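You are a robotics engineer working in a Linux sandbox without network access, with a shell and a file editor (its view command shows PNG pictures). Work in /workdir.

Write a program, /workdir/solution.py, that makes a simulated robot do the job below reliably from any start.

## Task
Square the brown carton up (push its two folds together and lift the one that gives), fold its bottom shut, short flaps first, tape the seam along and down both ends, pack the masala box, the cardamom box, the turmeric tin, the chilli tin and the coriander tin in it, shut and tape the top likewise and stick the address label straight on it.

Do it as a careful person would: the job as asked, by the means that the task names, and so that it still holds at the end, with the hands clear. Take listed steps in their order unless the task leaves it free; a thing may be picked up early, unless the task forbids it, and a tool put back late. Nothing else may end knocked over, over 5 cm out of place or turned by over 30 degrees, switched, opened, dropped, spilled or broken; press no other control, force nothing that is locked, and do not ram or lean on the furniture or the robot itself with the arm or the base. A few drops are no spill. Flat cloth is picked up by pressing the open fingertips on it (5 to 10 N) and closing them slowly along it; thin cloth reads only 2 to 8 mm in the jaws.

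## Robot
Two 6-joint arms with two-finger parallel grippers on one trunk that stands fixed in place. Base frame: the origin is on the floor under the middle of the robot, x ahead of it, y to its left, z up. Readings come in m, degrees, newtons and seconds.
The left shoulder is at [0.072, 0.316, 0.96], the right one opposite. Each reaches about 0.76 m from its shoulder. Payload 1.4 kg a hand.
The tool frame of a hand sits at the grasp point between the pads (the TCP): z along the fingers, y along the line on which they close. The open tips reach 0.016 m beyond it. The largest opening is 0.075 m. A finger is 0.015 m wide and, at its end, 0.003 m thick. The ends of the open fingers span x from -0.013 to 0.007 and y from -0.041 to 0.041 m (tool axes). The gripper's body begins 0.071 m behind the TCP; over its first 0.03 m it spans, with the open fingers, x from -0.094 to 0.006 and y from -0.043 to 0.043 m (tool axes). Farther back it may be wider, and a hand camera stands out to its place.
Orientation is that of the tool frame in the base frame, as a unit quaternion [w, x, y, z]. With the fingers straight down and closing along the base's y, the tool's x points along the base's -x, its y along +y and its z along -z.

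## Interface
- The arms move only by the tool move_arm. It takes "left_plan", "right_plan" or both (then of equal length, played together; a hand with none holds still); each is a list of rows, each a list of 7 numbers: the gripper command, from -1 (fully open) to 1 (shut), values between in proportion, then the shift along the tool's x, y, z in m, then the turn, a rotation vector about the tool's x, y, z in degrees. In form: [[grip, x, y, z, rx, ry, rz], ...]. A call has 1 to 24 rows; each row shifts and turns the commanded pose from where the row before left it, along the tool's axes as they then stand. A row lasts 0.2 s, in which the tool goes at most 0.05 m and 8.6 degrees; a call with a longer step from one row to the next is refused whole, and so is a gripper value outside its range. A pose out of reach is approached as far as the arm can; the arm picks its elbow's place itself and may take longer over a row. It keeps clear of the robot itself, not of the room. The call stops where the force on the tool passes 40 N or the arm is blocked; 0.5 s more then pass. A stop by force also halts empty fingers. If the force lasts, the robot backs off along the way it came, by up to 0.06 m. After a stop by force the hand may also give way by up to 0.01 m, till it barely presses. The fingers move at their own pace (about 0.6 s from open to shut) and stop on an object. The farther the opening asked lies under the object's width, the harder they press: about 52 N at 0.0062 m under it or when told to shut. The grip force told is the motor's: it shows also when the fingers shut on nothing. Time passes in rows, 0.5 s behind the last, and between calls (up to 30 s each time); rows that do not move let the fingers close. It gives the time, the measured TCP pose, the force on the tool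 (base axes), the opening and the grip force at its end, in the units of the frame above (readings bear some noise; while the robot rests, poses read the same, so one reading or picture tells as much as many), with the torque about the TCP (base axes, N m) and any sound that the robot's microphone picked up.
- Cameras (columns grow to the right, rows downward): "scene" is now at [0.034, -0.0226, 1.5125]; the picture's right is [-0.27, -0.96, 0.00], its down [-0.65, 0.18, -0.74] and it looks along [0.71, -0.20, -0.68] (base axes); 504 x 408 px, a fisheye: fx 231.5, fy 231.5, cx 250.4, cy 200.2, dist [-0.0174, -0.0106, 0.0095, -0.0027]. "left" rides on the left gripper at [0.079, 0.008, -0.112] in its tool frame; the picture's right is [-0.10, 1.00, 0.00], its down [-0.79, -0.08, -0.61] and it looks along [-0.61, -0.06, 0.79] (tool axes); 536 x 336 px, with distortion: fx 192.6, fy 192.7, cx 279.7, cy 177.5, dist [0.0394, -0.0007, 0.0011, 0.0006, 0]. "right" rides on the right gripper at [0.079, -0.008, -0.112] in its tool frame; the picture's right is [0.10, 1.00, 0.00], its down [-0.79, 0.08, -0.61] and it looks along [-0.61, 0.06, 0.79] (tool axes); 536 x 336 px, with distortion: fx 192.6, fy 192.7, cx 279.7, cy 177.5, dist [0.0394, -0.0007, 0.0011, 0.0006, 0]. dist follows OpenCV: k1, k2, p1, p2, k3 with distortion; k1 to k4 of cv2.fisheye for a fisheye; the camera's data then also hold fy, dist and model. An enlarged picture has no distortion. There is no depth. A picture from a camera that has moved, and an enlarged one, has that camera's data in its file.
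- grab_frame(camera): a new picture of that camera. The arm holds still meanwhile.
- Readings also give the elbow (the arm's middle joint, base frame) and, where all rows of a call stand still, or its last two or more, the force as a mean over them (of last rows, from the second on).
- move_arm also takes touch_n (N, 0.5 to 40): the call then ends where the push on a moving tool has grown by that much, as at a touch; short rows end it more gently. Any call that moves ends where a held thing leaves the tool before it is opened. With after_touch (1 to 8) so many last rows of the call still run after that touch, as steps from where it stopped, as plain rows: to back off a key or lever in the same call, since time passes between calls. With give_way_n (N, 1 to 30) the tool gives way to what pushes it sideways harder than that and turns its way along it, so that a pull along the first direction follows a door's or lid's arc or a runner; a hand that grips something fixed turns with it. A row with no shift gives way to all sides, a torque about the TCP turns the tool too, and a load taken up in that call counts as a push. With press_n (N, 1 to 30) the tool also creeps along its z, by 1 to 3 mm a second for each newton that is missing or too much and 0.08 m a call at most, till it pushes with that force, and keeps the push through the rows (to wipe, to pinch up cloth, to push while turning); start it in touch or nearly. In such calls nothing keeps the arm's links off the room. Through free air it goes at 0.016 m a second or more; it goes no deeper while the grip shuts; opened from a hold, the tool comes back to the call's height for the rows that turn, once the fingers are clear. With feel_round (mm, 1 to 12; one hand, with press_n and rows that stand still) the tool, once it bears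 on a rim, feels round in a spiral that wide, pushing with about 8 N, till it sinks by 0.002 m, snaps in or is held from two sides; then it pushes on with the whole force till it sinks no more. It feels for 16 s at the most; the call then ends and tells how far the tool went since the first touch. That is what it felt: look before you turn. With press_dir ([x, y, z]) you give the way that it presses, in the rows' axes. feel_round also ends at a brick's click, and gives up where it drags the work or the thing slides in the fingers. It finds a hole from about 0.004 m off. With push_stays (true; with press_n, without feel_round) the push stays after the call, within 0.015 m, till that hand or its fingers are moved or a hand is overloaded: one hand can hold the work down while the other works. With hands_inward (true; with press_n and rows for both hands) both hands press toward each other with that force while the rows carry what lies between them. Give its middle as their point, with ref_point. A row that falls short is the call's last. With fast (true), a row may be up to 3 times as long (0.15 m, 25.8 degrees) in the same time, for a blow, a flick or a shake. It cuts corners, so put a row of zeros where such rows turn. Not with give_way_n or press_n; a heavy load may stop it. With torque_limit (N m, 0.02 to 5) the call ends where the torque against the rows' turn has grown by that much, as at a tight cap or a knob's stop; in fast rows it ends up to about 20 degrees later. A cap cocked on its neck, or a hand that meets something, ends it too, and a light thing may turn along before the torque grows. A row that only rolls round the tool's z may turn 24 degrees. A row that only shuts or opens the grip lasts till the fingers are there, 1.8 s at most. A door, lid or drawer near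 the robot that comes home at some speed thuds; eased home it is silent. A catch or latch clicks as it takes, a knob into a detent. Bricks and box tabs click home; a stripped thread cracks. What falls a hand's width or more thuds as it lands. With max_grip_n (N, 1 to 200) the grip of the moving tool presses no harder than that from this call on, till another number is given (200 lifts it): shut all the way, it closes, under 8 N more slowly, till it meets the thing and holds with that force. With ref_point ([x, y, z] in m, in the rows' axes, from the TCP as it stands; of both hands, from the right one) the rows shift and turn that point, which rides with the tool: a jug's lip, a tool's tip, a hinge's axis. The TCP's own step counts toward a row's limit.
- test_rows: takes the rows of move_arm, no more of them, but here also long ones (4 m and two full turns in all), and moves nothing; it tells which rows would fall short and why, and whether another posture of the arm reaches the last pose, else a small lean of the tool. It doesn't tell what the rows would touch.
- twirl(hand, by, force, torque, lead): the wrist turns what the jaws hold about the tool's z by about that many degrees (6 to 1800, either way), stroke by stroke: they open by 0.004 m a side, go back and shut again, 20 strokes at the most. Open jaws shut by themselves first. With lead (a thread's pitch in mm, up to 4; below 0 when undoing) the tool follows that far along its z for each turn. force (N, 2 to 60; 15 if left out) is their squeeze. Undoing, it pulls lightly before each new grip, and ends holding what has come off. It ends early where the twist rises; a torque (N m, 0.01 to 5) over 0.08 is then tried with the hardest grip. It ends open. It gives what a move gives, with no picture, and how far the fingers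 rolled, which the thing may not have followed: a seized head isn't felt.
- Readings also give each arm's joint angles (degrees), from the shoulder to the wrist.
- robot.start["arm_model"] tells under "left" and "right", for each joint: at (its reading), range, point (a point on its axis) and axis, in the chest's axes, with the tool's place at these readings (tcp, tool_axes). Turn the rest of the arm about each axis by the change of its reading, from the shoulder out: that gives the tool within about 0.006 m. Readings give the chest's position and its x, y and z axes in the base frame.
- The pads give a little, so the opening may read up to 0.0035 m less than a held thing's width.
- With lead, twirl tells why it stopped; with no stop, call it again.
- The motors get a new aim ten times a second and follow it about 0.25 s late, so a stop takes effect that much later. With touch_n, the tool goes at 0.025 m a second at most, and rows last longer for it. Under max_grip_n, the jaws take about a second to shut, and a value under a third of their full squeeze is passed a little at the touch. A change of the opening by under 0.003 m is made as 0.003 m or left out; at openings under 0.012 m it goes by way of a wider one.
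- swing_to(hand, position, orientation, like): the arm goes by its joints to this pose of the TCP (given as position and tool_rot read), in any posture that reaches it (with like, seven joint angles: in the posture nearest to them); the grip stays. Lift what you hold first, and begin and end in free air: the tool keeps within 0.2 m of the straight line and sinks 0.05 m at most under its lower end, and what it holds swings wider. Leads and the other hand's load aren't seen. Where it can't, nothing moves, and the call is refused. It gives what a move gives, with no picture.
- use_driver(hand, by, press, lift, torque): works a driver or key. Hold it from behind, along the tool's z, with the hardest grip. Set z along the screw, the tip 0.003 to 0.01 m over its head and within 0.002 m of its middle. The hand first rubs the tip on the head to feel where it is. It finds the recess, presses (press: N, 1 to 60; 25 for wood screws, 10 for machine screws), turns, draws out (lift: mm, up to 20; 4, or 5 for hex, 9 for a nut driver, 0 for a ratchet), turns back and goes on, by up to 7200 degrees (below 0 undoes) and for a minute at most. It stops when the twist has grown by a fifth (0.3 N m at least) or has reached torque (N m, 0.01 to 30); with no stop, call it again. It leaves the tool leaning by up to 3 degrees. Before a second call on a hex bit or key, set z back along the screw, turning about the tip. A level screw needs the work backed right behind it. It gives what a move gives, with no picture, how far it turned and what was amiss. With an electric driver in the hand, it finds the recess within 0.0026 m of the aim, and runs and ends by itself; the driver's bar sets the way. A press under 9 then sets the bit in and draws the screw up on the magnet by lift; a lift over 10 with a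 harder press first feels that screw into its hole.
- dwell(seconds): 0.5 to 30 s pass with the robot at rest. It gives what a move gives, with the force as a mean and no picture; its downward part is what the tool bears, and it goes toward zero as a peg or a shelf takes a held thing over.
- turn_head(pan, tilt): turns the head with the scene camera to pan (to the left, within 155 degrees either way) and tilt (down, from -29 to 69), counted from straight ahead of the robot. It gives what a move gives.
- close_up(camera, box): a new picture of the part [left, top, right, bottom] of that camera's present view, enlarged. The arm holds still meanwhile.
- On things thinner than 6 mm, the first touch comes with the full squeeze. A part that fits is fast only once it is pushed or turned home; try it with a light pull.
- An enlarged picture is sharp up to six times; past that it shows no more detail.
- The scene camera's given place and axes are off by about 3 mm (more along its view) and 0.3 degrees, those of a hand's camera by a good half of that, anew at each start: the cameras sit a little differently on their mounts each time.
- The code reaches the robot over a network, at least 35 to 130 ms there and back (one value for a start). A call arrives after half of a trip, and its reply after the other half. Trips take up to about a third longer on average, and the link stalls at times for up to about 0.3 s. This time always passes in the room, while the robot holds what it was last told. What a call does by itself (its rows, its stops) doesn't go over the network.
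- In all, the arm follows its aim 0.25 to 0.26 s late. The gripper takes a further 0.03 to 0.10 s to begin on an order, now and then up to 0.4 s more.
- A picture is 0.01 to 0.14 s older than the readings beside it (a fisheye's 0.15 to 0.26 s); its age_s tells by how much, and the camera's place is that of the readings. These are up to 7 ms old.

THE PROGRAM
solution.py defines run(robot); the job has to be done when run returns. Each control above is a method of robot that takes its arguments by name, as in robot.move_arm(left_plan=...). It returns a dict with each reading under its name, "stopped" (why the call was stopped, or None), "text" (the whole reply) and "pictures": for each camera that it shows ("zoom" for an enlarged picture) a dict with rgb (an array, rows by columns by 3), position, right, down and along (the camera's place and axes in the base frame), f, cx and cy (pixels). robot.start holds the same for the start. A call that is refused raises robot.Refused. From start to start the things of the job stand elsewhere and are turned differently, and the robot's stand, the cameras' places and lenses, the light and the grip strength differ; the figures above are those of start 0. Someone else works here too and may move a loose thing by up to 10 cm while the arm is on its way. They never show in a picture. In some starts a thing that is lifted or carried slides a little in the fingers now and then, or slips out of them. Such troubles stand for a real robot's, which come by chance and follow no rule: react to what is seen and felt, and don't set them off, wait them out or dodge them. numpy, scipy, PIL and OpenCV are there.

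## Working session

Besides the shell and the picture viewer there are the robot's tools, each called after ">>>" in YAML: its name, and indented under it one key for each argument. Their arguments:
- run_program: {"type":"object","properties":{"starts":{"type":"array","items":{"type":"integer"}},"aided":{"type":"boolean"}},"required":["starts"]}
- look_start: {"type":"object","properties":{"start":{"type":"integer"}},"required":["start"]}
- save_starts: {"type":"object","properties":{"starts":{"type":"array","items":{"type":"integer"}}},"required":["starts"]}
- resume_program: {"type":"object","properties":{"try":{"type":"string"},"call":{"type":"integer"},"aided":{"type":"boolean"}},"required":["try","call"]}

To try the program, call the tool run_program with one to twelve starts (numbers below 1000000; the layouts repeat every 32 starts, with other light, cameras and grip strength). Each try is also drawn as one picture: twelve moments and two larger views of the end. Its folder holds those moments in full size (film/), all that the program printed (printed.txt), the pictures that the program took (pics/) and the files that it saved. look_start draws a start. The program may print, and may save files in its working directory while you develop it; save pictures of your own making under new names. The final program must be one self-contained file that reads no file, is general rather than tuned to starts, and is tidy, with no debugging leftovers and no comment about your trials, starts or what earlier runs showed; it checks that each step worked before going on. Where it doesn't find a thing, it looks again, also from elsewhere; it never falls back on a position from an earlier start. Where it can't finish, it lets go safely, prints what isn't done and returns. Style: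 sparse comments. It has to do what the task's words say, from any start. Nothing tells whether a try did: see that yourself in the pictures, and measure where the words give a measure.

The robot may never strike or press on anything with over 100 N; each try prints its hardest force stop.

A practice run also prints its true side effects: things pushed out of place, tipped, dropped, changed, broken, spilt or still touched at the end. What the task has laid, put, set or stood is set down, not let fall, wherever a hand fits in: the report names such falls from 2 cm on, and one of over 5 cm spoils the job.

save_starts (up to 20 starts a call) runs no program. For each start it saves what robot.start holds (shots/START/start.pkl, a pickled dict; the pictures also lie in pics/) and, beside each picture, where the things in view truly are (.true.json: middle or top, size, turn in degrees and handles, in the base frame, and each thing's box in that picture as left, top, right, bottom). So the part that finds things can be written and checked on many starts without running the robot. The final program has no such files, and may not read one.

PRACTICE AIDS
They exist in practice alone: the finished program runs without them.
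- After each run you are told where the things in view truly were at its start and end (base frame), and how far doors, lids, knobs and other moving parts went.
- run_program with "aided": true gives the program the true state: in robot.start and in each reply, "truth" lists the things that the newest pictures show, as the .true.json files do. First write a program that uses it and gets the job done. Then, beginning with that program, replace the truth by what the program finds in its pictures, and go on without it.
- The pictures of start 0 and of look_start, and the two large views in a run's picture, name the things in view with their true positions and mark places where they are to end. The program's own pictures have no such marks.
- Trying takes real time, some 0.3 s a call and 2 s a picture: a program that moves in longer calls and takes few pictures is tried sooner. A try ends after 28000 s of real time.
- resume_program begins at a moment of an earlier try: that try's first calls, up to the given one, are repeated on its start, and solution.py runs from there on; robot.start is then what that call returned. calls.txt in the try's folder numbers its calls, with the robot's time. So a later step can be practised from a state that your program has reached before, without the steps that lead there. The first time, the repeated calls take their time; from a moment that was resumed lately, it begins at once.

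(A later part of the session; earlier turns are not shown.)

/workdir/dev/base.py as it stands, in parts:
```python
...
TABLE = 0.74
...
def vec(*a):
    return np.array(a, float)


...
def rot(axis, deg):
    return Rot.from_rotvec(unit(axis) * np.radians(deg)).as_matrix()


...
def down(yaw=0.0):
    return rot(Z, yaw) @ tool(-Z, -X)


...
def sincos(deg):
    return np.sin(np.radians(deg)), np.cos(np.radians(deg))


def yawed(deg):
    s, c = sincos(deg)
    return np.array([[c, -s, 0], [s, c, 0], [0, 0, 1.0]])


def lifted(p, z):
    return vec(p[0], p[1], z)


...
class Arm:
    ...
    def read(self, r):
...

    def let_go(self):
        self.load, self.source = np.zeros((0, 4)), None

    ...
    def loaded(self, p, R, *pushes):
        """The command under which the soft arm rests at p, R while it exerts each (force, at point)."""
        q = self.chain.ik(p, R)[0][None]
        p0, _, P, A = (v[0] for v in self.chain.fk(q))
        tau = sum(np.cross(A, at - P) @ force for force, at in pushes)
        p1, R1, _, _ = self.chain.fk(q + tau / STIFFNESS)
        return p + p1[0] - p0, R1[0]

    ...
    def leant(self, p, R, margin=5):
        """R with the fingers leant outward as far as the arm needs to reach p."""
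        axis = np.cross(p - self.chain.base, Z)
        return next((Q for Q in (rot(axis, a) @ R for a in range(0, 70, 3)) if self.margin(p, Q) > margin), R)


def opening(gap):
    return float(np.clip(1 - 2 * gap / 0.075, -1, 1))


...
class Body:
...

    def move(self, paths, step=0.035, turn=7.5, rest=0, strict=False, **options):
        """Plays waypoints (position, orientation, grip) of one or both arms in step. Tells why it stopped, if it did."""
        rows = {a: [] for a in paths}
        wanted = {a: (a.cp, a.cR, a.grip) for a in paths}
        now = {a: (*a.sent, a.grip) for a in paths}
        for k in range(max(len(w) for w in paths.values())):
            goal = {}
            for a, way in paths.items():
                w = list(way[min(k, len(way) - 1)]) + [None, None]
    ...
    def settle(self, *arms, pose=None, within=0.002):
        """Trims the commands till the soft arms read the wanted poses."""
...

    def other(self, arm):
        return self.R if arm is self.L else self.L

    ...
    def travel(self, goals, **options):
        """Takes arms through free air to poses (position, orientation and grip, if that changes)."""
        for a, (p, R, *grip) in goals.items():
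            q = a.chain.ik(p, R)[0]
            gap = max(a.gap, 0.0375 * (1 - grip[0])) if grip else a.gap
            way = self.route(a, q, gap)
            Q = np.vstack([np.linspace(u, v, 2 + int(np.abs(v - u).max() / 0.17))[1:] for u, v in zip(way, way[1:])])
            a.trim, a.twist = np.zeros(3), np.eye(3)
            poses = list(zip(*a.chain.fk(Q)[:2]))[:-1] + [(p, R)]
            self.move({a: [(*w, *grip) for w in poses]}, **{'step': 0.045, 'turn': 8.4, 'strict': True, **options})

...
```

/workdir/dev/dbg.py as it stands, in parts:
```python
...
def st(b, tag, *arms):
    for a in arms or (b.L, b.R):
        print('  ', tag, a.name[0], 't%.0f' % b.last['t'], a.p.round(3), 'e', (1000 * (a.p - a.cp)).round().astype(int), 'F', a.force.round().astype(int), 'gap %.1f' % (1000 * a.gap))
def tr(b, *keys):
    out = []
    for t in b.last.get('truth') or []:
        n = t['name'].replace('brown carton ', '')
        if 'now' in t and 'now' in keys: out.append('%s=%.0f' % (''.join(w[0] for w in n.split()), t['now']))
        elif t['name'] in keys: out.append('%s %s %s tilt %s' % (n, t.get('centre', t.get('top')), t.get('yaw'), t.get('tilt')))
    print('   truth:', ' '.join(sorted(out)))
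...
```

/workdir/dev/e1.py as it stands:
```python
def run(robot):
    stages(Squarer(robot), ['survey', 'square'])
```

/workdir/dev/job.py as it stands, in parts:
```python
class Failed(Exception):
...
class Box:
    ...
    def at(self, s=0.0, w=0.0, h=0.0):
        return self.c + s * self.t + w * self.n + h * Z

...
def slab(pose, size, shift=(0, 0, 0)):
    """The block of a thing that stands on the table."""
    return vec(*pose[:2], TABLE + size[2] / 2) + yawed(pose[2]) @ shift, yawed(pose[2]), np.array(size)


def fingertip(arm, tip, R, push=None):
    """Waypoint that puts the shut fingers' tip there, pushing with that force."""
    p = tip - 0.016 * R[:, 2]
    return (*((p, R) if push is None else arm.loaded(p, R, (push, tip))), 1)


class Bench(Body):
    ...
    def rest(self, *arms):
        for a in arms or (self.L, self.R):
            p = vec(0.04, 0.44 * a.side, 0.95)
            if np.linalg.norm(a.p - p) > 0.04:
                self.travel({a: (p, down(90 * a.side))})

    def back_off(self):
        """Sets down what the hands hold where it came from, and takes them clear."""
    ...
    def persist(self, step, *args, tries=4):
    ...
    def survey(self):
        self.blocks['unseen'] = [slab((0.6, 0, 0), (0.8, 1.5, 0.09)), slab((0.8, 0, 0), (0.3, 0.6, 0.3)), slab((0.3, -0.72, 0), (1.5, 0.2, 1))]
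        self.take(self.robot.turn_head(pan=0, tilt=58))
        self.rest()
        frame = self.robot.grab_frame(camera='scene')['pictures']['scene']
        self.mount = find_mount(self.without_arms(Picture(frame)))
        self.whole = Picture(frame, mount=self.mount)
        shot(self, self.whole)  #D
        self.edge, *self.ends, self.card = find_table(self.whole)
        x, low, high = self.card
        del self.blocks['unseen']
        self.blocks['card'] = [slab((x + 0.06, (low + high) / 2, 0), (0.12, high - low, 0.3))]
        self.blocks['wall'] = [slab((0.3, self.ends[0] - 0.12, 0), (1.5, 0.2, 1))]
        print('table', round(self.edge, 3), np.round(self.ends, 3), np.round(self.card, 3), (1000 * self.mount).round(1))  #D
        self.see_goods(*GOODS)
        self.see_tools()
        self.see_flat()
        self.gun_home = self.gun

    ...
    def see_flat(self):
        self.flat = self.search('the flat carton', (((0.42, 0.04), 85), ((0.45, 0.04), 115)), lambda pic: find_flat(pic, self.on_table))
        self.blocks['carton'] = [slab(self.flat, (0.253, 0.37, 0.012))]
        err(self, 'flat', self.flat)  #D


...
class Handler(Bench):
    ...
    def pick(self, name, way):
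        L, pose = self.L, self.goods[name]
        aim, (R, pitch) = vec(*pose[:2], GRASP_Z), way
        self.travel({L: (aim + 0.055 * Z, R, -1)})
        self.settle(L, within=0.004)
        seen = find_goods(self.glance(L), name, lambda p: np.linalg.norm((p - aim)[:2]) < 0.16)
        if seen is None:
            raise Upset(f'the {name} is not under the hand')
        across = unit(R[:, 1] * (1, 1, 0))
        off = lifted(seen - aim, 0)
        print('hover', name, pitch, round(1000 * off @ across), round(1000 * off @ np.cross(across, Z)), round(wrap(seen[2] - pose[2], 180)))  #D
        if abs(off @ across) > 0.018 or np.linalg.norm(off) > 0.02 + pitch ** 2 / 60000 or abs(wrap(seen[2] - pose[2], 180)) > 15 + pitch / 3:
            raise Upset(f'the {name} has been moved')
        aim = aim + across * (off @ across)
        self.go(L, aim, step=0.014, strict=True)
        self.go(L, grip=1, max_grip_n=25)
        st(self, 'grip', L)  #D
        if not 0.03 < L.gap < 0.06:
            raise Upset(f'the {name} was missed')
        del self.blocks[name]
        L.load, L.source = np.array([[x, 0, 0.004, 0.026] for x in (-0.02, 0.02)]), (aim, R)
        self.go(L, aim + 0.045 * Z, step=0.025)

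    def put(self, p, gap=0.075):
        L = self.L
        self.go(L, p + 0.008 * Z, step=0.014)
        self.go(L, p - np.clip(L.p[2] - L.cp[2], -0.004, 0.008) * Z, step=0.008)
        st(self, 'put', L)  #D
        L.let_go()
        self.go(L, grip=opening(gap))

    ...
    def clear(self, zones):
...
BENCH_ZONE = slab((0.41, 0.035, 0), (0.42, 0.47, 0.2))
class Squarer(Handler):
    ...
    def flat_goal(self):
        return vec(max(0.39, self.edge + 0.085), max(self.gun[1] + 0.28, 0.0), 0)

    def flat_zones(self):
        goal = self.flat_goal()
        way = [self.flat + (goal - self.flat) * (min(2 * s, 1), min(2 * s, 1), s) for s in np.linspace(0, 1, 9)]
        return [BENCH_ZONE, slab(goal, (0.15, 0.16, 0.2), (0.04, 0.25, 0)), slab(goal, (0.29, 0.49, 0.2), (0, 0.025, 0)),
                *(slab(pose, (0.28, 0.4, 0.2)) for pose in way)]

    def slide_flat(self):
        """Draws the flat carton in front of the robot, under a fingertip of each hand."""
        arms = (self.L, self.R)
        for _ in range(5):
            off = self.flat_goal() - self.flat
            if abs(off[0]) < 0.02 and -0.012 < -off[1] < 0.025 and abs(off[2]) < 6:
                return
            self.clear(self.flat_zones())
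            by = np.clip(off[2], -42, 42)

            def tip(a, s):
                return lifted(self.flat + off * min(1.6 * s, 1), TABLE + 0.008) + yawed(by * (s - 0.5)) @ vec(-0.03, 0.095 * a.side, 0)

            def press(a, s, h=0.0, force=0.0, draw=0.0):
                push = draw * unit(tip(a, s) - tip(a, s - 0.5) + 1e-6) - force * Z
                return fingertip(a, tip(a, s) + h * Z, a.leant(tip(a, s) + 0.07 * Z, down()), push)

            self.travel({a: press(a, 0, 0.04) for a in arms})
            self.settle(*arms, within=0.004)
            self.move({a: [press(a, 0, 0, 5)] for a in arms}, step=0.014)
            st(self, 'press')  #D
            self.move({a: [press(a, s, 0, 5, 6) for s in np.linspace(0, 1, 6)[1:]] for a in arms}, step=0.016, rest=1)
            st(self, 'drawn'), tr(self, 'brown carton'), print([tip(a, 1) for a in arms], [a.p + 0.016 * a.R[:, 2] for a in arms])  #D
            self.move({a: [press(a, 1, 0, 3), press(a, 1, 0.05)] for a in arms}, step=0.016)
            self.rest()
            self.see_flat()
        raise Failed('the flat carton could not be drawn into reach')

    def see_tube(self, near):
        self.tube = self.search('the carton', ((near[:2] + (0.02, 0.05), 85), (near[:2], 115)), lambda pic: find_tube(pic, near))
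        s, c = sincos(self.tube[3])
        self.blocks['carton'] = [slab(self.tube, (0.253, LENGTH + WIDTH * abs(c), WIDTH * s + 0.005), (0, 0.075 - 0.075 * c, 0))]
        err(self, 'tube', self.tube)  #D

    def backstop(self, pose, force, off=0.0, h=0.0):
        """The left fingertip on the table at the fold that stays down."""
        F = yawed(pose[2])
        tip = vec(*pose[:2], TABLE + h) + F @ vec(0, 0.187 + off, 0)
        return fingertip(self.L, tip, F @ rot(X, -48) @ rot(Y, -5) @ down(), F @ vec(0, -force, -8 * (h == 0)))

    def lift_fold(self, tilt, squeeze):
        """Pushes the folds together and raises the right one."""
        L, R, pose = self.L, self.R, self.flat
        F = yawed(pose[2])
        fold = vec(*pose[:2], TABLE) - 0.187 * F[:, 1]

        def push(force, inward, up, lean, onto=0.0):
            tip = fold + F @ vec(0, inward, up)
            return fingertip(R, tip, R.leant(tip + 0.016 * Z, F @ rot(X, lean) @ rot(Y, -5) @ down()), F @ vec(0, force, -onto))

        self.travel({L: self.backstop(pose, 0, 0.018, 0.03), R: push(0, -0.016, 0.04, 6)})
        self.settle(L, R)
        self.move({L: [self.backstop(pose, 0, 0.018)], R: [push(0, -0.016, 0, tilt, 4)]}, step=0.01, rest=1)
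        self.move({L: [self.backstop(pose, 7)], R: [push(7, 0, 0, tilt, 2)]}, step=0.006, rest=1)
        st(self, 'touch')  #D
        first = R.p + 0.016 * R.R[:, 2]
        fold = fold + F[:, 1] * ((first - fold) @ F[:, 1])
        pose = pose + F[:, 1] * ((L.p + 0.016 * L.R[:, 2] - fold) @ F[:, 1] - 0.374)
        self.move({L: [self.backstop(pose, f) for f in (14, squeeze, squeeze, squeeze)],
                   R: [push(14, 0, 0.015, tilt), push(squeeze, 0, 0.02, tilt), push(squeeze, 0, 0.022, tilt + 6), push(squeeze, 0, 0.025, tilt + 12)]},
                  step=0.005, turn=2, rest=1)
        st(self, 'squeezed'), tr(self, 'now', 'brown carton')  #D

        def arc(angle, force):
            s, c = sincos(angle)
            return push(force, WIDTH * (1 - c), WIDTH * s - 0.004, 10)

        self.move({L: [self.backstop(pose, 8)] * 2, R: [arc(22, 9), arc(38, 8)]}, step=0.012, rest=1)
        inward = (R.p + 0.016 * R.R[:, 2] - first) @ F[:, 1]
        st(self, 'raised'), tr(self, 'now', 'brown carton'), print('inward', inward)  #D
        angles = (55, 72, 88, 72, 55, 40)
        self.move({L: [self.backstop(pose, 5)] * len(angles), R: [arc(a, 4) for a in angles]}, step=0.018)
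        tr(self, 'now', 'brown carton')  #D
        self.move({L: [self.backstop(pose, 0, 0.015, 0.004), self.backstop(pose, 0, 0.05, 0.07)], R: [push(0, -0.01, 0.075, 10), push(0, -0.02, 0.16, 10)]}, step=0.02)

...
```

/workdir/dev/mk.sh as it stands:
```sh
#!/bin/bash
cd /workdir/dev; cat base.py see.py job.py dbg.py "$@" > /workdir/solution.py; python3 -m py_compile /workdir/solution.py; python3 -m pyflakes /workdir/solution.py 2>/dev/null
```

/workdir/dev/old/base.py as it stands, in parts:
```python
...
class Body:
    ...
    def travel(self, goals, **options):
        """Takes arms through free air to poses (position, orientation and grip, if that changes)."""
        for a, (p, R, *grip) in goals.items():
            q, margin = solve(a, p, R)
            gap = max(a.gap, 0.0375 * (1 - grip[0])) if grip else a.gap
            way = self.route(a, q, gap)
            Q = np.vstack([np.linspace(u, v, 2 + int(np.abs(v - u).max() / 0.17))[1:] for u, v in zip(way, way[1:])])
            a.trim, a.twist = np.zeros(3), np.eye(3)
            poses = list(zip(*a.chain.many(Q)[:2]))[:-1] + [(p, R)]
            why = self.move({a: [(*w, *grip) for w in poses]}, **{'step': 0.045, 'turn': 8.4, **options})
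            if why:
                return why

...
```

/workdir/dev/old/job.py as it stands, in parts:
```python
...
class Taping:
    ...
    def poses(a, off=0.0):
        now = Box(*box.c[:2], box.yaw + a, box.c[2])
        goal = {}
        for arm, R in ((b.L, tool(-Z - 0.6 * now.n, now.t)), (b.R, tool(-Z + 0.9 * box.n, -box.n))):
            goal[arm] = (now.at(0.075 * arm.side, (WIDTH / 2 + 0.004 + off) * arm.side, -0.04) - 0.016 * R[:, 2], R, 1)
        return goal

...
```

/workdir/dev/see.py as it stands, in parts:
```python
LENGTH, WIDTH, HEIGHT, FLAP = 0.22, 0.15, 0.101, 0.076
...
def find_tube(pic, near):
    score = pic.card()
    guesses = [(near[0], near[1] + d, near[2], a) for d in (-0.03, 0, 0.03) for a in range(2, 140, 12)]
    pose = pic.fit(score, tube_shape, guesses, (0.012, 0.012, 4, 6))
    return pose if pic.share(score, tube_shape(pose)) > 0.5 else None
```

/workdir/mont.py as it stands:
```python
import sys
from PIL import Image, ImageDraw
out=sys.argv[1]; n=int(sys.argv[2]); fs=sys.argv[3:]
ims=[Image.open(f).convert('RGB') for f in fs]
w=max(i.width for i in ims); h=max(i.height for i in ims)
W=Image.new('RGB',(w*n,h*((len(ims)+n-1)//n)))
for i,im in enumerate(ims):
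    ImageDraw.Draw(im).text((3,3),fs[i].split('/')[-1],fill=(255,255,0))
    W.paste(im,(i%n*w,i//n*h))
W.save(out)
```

>>> run_program:
  starts: [32,53]
  aided: true

```text
start 32: the program ran to its end; ended at 176 s after 66 calls; force stops 4, the hardest at 45 N; side effects: chilli tin on the floor; picture: runs/065_start32/film.png
truly, at the start (base frame, m): masala box middle [0.46, 0.426, 0.758], turned 59.0 degrees; brown carton inside top [0.485, 0.128, 0.818], turned -104.0 degrees; cardamom box middle [0.586, 0.473, 0.758], turned -104.0 degrees; turmeric tin middle [0.677, 0.32, 0.76], turned 44.0 degrees; chilli tin middle [0.341, 0.356, 0.76], turned -115.0 degrees; coriander tin middle [0.684, 0.105, 0.76], turned -145.0 degrees; address label middle [0.406, -0.443, 0.815], turned -112.0 degrees; label feeder middle [0.43, -0.453, 0.777], turned -112.0 degrees; red tape gun middle [0.538, -0.281, 0.769], turned 2.0 degrees; brown carton right bottom flap middle [0.401, -0.042, 0.744], turned to -0.0 degrees (shut 90.0, open 0.0); brown carton right wall middle [0.484, -0.062, 0.744], turned to 2.0 degrees (shut 90.0, open 0.0); brown carton back bottom flap middle [0.406, -0.007, 0.751], turned to 0.0 degrees (shut 90.0, open 0.0)
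truly, at the end (base frame, m): brown carton middle [0.392, 0.401, 0.742], turned -88.0 degrees; masala box middle [0.463, 0.562, 0.758], turned 52.0 degrees; brown carton inside top [0.347, 0.4, 0.818], turned -88.0 degrees; cardamom box middle [0.586, 0.473, 0.758], turned -104.0 degrees; turmeric tin middle [0.677, 0.32, 0.76], turned 44.0 degrees; coriander tin middle [0.375, 0.538, 0.76], turned -96.0 degrees; address label middle [0.406, -0.443, 0.815], turned -112.0 degrees; brown carton left bottom flap middle [0.305, 0.44, 0.774], turned to 0.0 degrees (shut 90.0, open 0.0); brown carton front bottom flap middle [0.303, 0.398, 0.742], turned to 0.3 degrees (shut 90.0, open 0.0); brown carton back bottom flap middle [0.308, 0.259, 0.802], turned to 0.0 degrees (shut 90.0, open 0.0); brown carton right bottom flap middle [0.313, 0.218, 0.77], turned to -0.0 degrees (shut 90.0, open 0.0); brown carton left wall middle [0.39, 0.442, 0.774], turned to 22.1 degrees (shut 90.0, open 0.0); brown carton back wall middle [0.397, 0.262, 0.802], turned to 157.9 degrees (shut 90.0, open 0.0); label feeder middle [0.43, -0.453, 0.777], turned -112.0 degrees; brown carton right wall middle [0.398, 0.221, 0.77], turned to 22.1 degrees (shut 90.0, open 0.0)
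truly, parts that move: brown carton right bottom flap turns from 90 (shut) to 0 (open) degrees: -0 at the start, -0 to -0 on the way, -0 at the end; brown carton right wall turns from 90 (shut) to 0 (open) degrees: 2 at the start, 2 to 63.8 on the way, 22.1 at the end; brown carton back bottom flap turns from 90 (shut) to 0 (open) degrees: 0 at the start, 0 to 0 on the way, 0 at the end; brown carton left bottom flap turns from 90 (shut) to 0 (open) degrees: 0 at the start, 0 to 0 on the way, 0 at the end; brown carton left wall turns from 90 (shut) to 0 (open) degrees: 2 at the start, 2 to 63.8 on the way, 22.1 at the end; brown carton front bottom flap turns from 90 (shut) to 0 (open) degrees: 0 at the start, 0 to 0.3 on the way, 0.3 at the end; brown carton left top flap turns from 90 (shut) to 0 (open) degrees: 0 at the start, 0 to 0 on the way, 0 at the end; brown carton front top flap turns from 90 (shut) to 0 (open) degrees: 0 at the start, 0 to 0.3 on the way, 0.3 at the end
rm was blocked; the commanded pose is now the measured one
   squeezed l t87 [0.404 0.198 0.757] e [0 0 0] F [-2  6  3] gap 0.0
   squeezed r t87 [ 0.4   -0.176  0.777] e [0 0 0] F [-4 -6  1] gap 0.0
   truth: bbf=0 brown carton [0.402, 0.078, 0.742] -91.0 tilt 0 btf=0 bw=171 lbf=0 ltf=0 lw=9 rbf=-0 rw=9
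   raised l t90 [0.401 0.193 0.756] e [-6  0 10] F [ 1 16 16] gap 0.0
   raised r t90 [ 0.397 -0.152  0.842] e [ -9 -50 -10] F [  0 -18   7] gap 0.0
   truth: bbf=0 brown carton [0.4, 0.074, 0.742] -91.0 tilt 0 btf=0 bw=144 lbf=0 ltf=0 lw=36 rbf=-0 rw=36
inward 0.008771819006810367
   truth: brown carton [0.401, 0.072, 0.742] -90.0 tilt 0 bw=116 fbf=0 ftf=0 lbf=0 ltf=0 lw=64 rbf=-0 rw=64
seen tube [ 0.399 -0.001 -0.516 39.8  ] err [-1.  2.] 0.5 None
   [t=117.0] STOP stopped in row 8 (left hand): the force on the tool passed its limit at 45 N (the readings are from after the stop); the commanded pose is now the measured one
   [t=119.2] STOP stopped in row 6 (left hand): the force on the tool passed its limit at 42 N (the readings are from after the stop); the commanded pose is now the measured one
   hooked l t119 [0.396 0.218 0.757] e [0 0 0] F [-1  5  4] gap 0.0
   hooked r t119 [ 0.398 -0.104  0.876] e [0 0 0] F [1 1 0] gap 42.2
   truth: bbf=0 brown carton [0.401, 0.096, 0.742] -90.0 tilt 0 bw=136 lbf=0 ltf=0 lw=44 rbf=-0 rtf=-0 rw=44
   over r t130 [0.397 0.107 0.84 ] e [-2  0  4] F [-4 -5  1] gap 42.2
   truth: bbf=0 brown carton [0.4, 0.136, 0.742] -90.0 tilt 0 btf=0 bw=155 fbf=0 ftf=0 lbf=0 ltf=0 lw=25
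seen tube [ 0.398  0.062  0.134 25.812] err [-2.  1.] 0.1 None
   [t=152.4] STOP stopped in row 8 (left hand): the force on the tool passed its limit at 43 N (the readings are from after the stop); the commanded pose is now the measured one
   [t=154.6] STOP stopped in row 7 (left hand): the force on the tool passed its limit at 42 N (the readings are from after the stop); the commanded pose is now the measured one
   hooked l t155 [0.398 0.285 0.756] e [0 0 0] F [-1  4  6] gap 0.0
   hooked r t155 [ 0.401 -0.059  0.857] e [0 0 0] F [1 2 0] gap 42.2
   truth: bbf=0 brown carton [0.4, 0.16, 0.742] -89.0 tilt 0 bw=142 lbf=0 ltf=0 lw=38 rbf=-0 rtf=-0 rw=38
   [t=165.0] heard: thud
   over r t165 [0.399 0.177 0.826] e [ 2 -2  5] F [-5 -7  1] gap 42.2
   truth: bbf=0 brown carton [0.39, 0.402, 0.742] -87.0 tilt 0 btf=0 bw=156 fbf=0 ftf=0 rbf=-0 rtf=-0 rw=24
seen tube [  0.421   0.196  12.284 156.275] err [  26. -130.] 10.3 22.1
== square @66 t=176 cpu=4

start 53: the program ran to its end; ended at 11 s after 9 calls; force stops 0; side effects: none; picture: runs/065_start53/film.png
truly, at the start (base frame, m): brown carton middle [0.375, 0.081, 0.742], turned -13.0 degrees; masala box middle [0.499, 0.587, 0.758], turned 155.0 degrees; brown carton inside top [0.365, 0.037, 0.818], turned -13.0 degrees; cardamom box middle [0.339, 0.391, 0.758], turned 91.0 degrees; turmeric tin middle [0.5, 0.338, 0.76], turned -35.0 degrees; chilli tin middle [0.597, 0.399, 0.76], turned -106.0 degrees; coriander tin middle [0.247, 0.606, 0.76], turned -8.0 degrees; address label middle [0.324, -0.373, 0.815], turned -89.0 degrees; label feeder middle [0.35, -0.372, 0.777], turned -89.0 degrees; red tape gun middle [0.388, -0.181, 0.769], turned 2.0 degrees; brown carton left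 top flap middle [0.36, 0.172, 0.748], turned to 0.0 degrees (shut 90.0, open 0.0); brown carton front top flap middle [0.395, 0.167, 0.742], turned to 0.0 degrees (shut 90.0, open 0.0); brown carton left wall middle [0.34, 0.089, 0.748], turned to 2.0 degrees (shut 90.0, open 0.0); brown carton front bottom flap middle [0.355, -0.006, 0.742], turned to 0.0 degrees (shut 90.0, open 0.0); brown carton left bottom flap middle [0.321, 0.006, 0.748], turned to 0.0 degrees (shut 90.0, open 0.0); brown carton back bottom flap middle [0.501, -0.039, 0.751], turned to 0.0 degrees (shut 90.0, open 0.0)
truly, at the end (base frame, m): brown carton middle [0.375, 0.081, 0.742], turned -13.0 degrees; masala box middle [0.499, 0.587, 0.758], turned 155.0 degrees; brown carton inside top [0.365, 0.037, 0.818], turned -13.0 degrees; cardamom box middle [0.339, 0.391, 0.758], turned 91.0 degrees; turmeric tin middle [0.5, 0.338, 0.76], turned -35.0 degrees; chilli tin middle [0.597, 0.399, 0.76], turned -106.0 degrees; coriander tin middle [0.247, 0.606, 0.76], turned -8.0 degrees; address label middle [0.324, -0.373, 0.815], turned -89.0 degrees; label feeder middle [0.35, -0.372, 0.777], turned -89.0 degrees
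truly, parts that move: brown carton left top flap turns from 90 (shut) to 0 (open) degrees: 0 at the start, 0 to 0 on the way, 0 at the end; brown carton front top flap turns from 90 (shut) to 0 (open) degrees: 0 at the start, 0 to 0 on the way, 0 at the end; brown carton left wall turns from 90 (shut) to 0 (open) degrees: 2 at the start, 2 to 2 on the way, 2 at the end; brown carton front bottom flap turns from 90 (shut) to 0 (open) degrees: 0 at the start, 0 to 0 on the way, 0 at the end; brown carton left bottom flap turns from 90 (shut) to 0 (open) degrees: 0 at the start, 0 to 0 on the way, 0 at the end; brown carton back bottom flap turns from 90 (shut) to 0 (open) degrees: 0 at the start, 0 to 0 on the way, 0 at the end; brown carton right bottom flap turns from 90 (shut) to 0 (open) degrees: -0 at the start, -0 to -0 on the way, -0 at the end
table 0.197 [-0.596  0.792] [ 0.66  -0.036  0.408] [-5.6 -0.8 -0.  -1.7 -2.8 -0.5]
seen masala box [  0.5     0.593 156.062] err [1. 6.] 1.1 
seen chilli tin [0.601 0.402 0.   ] err [4. 3.] -74.0 
FAILED survey one of the goods is not to be seen
   truth: brown carton [0.375, 0.081, 0.742] -13.0 tilt 0
```

```bash
cd /workdir; head -32 runs/065_start32/printed.txt | cut -c1-220; python3 mont.py /tmp/m.png 3 runs/065_start53/p00[123]*.png
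```

```text
table 0.329 [-0.696  0.7  ] [ 0.768 -0.204  0.236] [-1.9 -1.2  0.1 -3.5 -4.2  3.5]
seen red tape gun [ 0.538 -0.279  2.   ]
seen address label [  0.406  -0.443 -22.125] err [-0. -0.] -0.1 
seen flat [  0.511   0.045 -13.219] err [-0. -1.] 0.8 None
== survey @8 t=12 cpu=1
hover coriander tin 48 -14 34 0
   grip l t23 [0.683 0.092 0.773] e [ 3 -2  5] F [-6  3  7] gap 53.3
   put l t33 [0.375 0.466 0.769] e [1 1 2] F [-1  0  4] gap 53.3
   press l t48 [0.49  0.142 0.766] e [-5 -1  6] F [ 6 -2 11] gap 0.0
   press r t48 [ 0.466 -0.046  0.769] e [-4  1  9] F [ 4  2 13] gap 0.0
   drawn l t52 [0.349 0.09  0.768] e [ 1 -1  2] F [ 5 -3  7] gap 0.0
   drawn r t52 [ 0.366 -0.112  0.769] e [-5 10  4] F [-3  2  4] gap 0.0
   truth: brown carton [0.397, 0.076, 0.742] -93.0 tilt 0
[array([0.3733, 0.0919, 0.748 ]), array([ 0.3951, -0.0968,  0.748 ])] [array([0.3467, 0.0891, 0.752 ]), array([ 0.3637, -0.1133,  0.7531])]
seen flat [ 0.402  0.007 -2.016] err [-2.  0.] 1.0 None
   touch l t81 [0.408 0.216 0.754] e [ 0 10 10] F [-1 26 26] gap 0.0
   touch r t81 [ 0.402 -0.161  0.757] e [-2 -8  1] F [-4 -5  2] gap 0.0
   [t=86.7] STOP stopped in row 9 (right hand): the arm was blocked; the commanded pose is now the measured one
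   squeezed l t87 [0.404 0.198 0.757] e [0 0 0] F [-2  6  3] gap 0.0
   squeezed r t87 [ 0.4   -0.176  0.777] e [0 0 0] F [-4 -6  1] gap 0.0
   truth: bbf=0 brown carton [0.402, 0.078, 0.742] -91.0 tilt 0 btf=0 bw=171 lbf=0 ltf=0 lw=9 rbf=-0 rw=9
   raised l t90 [0.401 0.193 0.756] e [-6  0 10] F [ 1 16 16] gap 0.0
   raised r t90 [ 0.397 -0.152  0.842] e [ -9 -50 -10] F [  0 -18   7] gap 0.0
   truth: bbf=0 brown carton [0.4, 0.074, 0.742] -91.0 tilt 0 btf=0 bw=144 lbf=0 ltf=0 lw=36 rbf=-0 rw=36
inward 0.008771819006810367
   truth: brown carton [0.401, 0.072, 0.742] -90.0 tilt 0 bw=116 fbf=0 ftf=0 lbf=0 ltf=0 lw=64 rbf=-0 rw=64
seen tube [ 0.399 -0.001 -0.516 39.8  ] err [-1.  2.] 0.5 None
   [t=117.0] STOP stopped in row 8 (left hand): the force on the tool passed its limit at 45 N (the readings are from after the stop); the commanded pose is now the measured one
   [t=119.2] STOP stopped in row 6 (left hand): the force on the tool passed its limit at 42 N (the readings are from after the stop); the commanded pose is now the measured one
   hooked l t119 [0.396 0.218 0.757] e [0 0 0] F [-1  5  4] gap 0.0
   hooked r t119 [ 0.398 -0.104  0.876] e [0 0 0] F [1 1 0] gap 42.2
   truth: bbf=0 brown carton [0.401, 0.096, 0.742] -90.0 tilt 0 bw=136 lbf=0 ltf=0 lw=44 rbf=-0 rtf=-0 rw=44
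```

View /tmp/m.png

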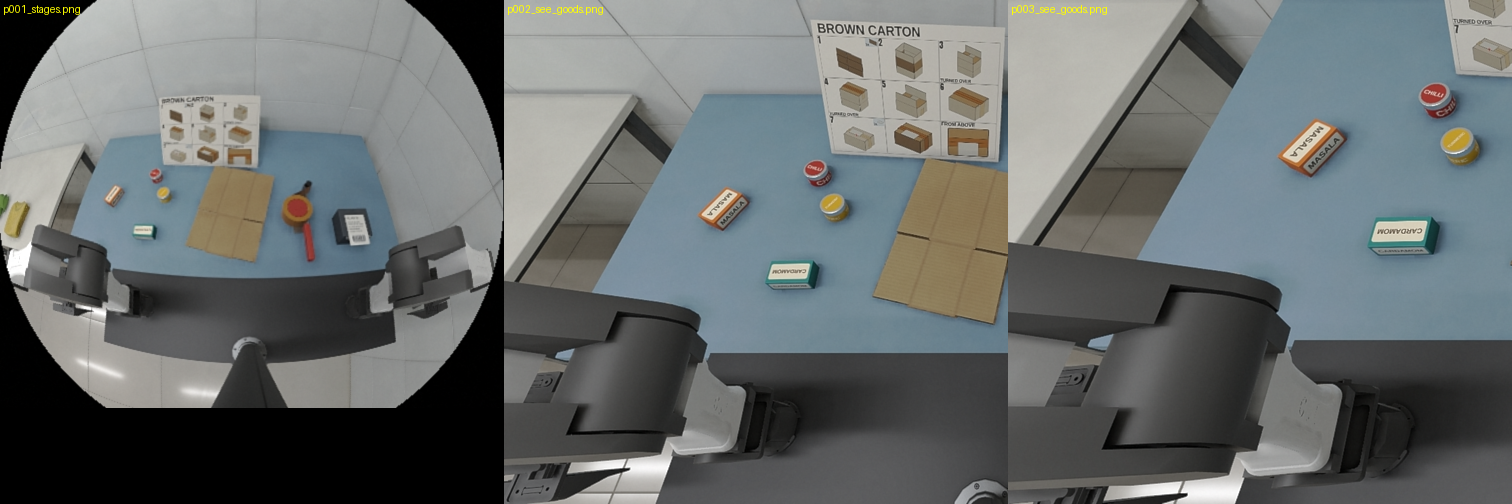

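```bash
cd /workdir/dev; python3 - <<'E'
s=open('base.py').read()
s=s.replace("rest=0, strict=False, **options):","rest=0, strict=True, **options):").replace("'turn': 8.4, 'strict': True, **options","'turn': 8.4, **options")
s=s.replace('''    def other(self, arm):''','''    def feel(self, poses, way, start=0.008, most=0.014):
        """Moves the hands in small steps along way till each bears on something. Tells how far beyond its pose that is."""
        self.move({a: [(p - start * way, *more)] for a, (p, *more) in poses.items()}, step=0.014)
        going = list(poses)
        for depth in np.arange(0.005 - start, most + 0.003, 0.005):
            before = {a: a.p for a in going}
            self.move({a: [(poses[a][0] + depth * way,)] for a in going}, rest=1)
            going = [a for a in going if (a.p - before[a]) @ way > 0.0022]
            if not going:
                break
        return {a: (a.p - poses[a][0]) @ way for a in poses}

    def other(self, arm):''')
s=s.replace('''    def let_go(self):''','''    @property
    def tip(self):
        return self.p + 0.016 * self.R[:, 2]

    def let_go(self):''')
open('base.py','w').write(s)

s=open('see.py').read()
s=s.replace('''    guesses = [(near[0], near[1] + d, near[2], a) for d in (-0.03, 0, 0.03) for a in range(2, 140, 12)]''','''    guesses = [(near[0], near[1] + d, near[2], a) for d in (-0.03, 0, 0.03, 0.06, 0.1) for a in range(2, 100, 12)]''')
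open('see.py','w').write(s)

s=open('job.py').read()
s=s.replace('''            p = vec(0.04, 0.44 * a.side, 0.95)
            if np.linalg.norm(a.p - p) > 0.04:
                self.travel({a: (p, down(90 * a.side))})''','''            p = vec(0.0, 0.54 if a is self.L else -0.44, 0.96)
            if np.linalg.norm(a.p - p) > 0.04:
                self.travel({a: (p, down(105 * a.side))})''')
s=s.replace("step=0.014, strict=True)","step=0.014)").replace("press(a, s, 0, 5, 6)","press(a, s, 0, 5, 4)")
s=s.replace('''            st(self, 'press')  #D
''','').replace('''            st(self, 'drawn'), tr(self, 'brown carton'), print([tip(a, 1) for a in arms], [a.p + 0.016 * a.R[:, 2] for a in arms])  #D
''','''            st(self, 'drawn')  #D
''')
s=s.replace('''            self.move({a: [press(a, 0, 0, 5)] for a in arms}, step=0.014)
            self.move({a: [press(a, s, 0, 5, 4) for s''','''            deep = self.feel({a: press(a, 0) for a in arms}, -Z)
            self.move({a: [press(a, s, -deep[a], 7, 4) for s''').replace("[press(a, 1, 0, 3), press(a, 1, 0.05)]","[press(a, 1, -deep[a], 3), press(a, 1, 0.05)]")
a=s.index("    def backstop(self")
s=s[:a]+'''    def backstop(self, pose, force, off=0.0, h=0.0):
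        """The left fingertip on the table at the fold that stays down."""
        F = yawed(pose[2])
        tip = vec(*pose[:2], self.floor + h) + F @ vec(0, 0.187 + off, 0)
        return fingertip(self.L, tip, F @ rot(X, -48) @ rot(Y, -5) @ down(), F @ vec(0, -force, -7 * (force > 0)))

    def lift_fold(self, tilt, squeeze):
        """Pushes the folds together and raises the right one."""
        L, R, pose = self.L, self.R, self.flat
        F = yawed(pose[2])
        fold, self.floor = vec(*pose[:2], TABLE) - 0.187 * F[:, 1], TABLE

        def push(force, inward, up, lean, onto=0.0):
            tip = fold + F @ vec(0, inward, up)
            return fingertip(R, tip, R.leant(tip + 0.016 * Z, F @ rot(X, lean) @ rot(Y, -5) @ down()), F @ vec(0, force, -onto))

        def arc(angle, force):
            s, c = sincos(angle)
            return push(force, WIDTH * (1 - c), WIDTH * s - 0.004, 10)

        self.travel({L: self.backstop(pose, 0, 0.018, 0.03), R: push(0, -0.016, 0.04, 6)})
        self.settle(L, R)
        deep = self.feel({L: self.backstop(pose, 0, 0.018), R: push(0, -0.016, 0, tilt)}, -Z)
        self.floor, fold = TABLE - deep[L], fold - deep[R] * Z
        self.move({L: [self.backstop(pose, 7)], R: [push(7, 0, 0, tilt, 3)]}, step=0.006, rest=1)
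        print('deep', deep.values()), st(self, 'touch')  #D
        fold = fold + F[:, 1] * ((R.tip - fold) @ F[:, 1])
        pose = pose + F[:, 1] * ((L.tip - lifted(pose, 0)) @ F[:, 1] - 0.187)
        self.move({L: [self.backstop(pose, f) for f in (14, squeeze, squeeze, squeeze)],
                   R: [push(14, 0, 0.015, tilt), push(squeeze, 0, 0.02, tilt), push(squeeze, 0, 0.022, tilt + 6), push(squeeze, 0, 0.025, tilt + 12)]},
                  step=0.005, turn=2, rest=1, strict=False)
        st(self, 'squeezed'), tr(self, 'now', 'brown carton')  #D
        angles = (22, 38, 55, 72, 88, 72, 55, 40)
        self.move({L: [self.backstop(pose, 6)] * len(angles), R: [arc(a, 8 if k < 2 else 4) for k, a in enumerate(angles)]}, step=0.014)
        tr(self, 'now', 'brown carton')  #D
        self.move({L: [self.backstop(pose, 0, 0.015, 0.004), self.backstop(pose, 0, 0.05, 0.07)], R: [push(0, -0.01, 0.075, 10), push(0, -0.02, 0.16, 10)]}, step=0.02)

    def overbend(self, most):
        """Shears the tube past square, so that it springs back to square."""
        L, R, pose = self.L, self.R, self.tube.copy()
        F = yawed(pose[2])

        def hook(angle, h=0.0, back=0.0, push=(0, 0, 0)):
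            s, c = sincos(angle)
            corner = vec(*pose[:2], TABLE) + F @ vec(0, -0.037 - WIDTH * c - back, WIDTH * s + 0.0065 + h)
            Rh = R.leant(corner, F @ rot(X, 20) @ rot(Y, -10) @ down())
            return (*R.loaded(corner - 0.002 * Rh[:, 2] + 0.021 * Rh[:, 1], Rh, (F @ push, corner)), opening(0.042))

        start = min(pose[3], 100)
        self.travel({L: self.backstop(pose, 0, 0.025, 0.03), R: hook(start, 0.035, 0.012)})
        self.settle(L, R)
        self.move({L: [self.backstop(pose, 0, 0.02, 0.002), self.backstop(pose, 0, 0, 0.002)], R: [hook(start, 0, 0.012), hook(start, 0, 0.004)]}, step=0.01)
        angles = np.linspace(start, 100, 5)[1:]
        self.move({L: [self.backstop(pose, 3)] * 4, R: [hook(a, push=(0, 3, -np.interp(a, (45, 90), (0, 5)))) for a in angles]}, step=0.014, rest=1)
        st(self, 'hooked'), tr(self, 'now', 'brown carton')  #D
        pose[:3] += F[:, 1] * np.clip((L.tip - lifted(pose, 0)) @ F[:, 1] - 0.187, 0, 0.02)
        self.move({L: [self.backstop(pose, 0, 0.04, 0.03), self.backstop(pose, 0, 0.13, 0.12)]})
        self.rest(L)
        self.move({R: [hook(a, push=(0, 2, -5)) for a in np.linspace(100, most, 5)[1:]]}, step=0.014, rest=2)
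        st(self, 'over', R), tr(self, 'now', 'brown carton')  #D
        self.move({R: [hook(120), hook(100, 0.004), hook(80, 0.01), hook(75, 0.05, 0.03)]}, step=0.016)

    def attempt(self, step, *args):
        """Runs a step whose outcome is then looked at."""
        try:
            step(*args)
            self.rest()
        except Upset as trouble:
            print('UPSET', step.__name__, trouble)  #D
            self.back_off()

    def square(self):
        self.clear(self.flat_zones())
        for tilt, squeeze in ((-4, 23), (-8, 26), (0, 26), (-4, 29)):
            self.persist(self.slide_flat)
            self.attempt(self.lift_fold, tilt, squeeze)
            self.see_tube(self.flat)
            if self.tube[3] > 15:
                break
        else:
            raise Failed('the carton does not open')
        for most in (146, 152, 156):
            self.clear([slab(self.tube, (0.15, 0.16, 0.2), (0.04, 0.24, 0)), slab(self.tube, (0.29, 0.49, 0.2), (0, 0.025, 0)), BENCH_ZONE])
            self.attempt(self.overbend, most)
            self.see_tube(self.tube)
            if self.tube[3] > 80:
                return
        raise Failed('the carton does not stay square')
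'''
s=s.replace('''        for _ in range(5):
            off = self.flat_goal() - self.flat
''','''        for _ in range(5):
            self.see_flat()
            off = self.flat_goal() - self.flat
''').replace('''            self.rest()
            self.see_flat()
        raise Failed('the flat carton could not''','''            self.rest()
        raise Failed('the flat carton could not''')
open('job.py','w').write(s)
E
./mk.sh e1.py
```

```text
(no output)
```

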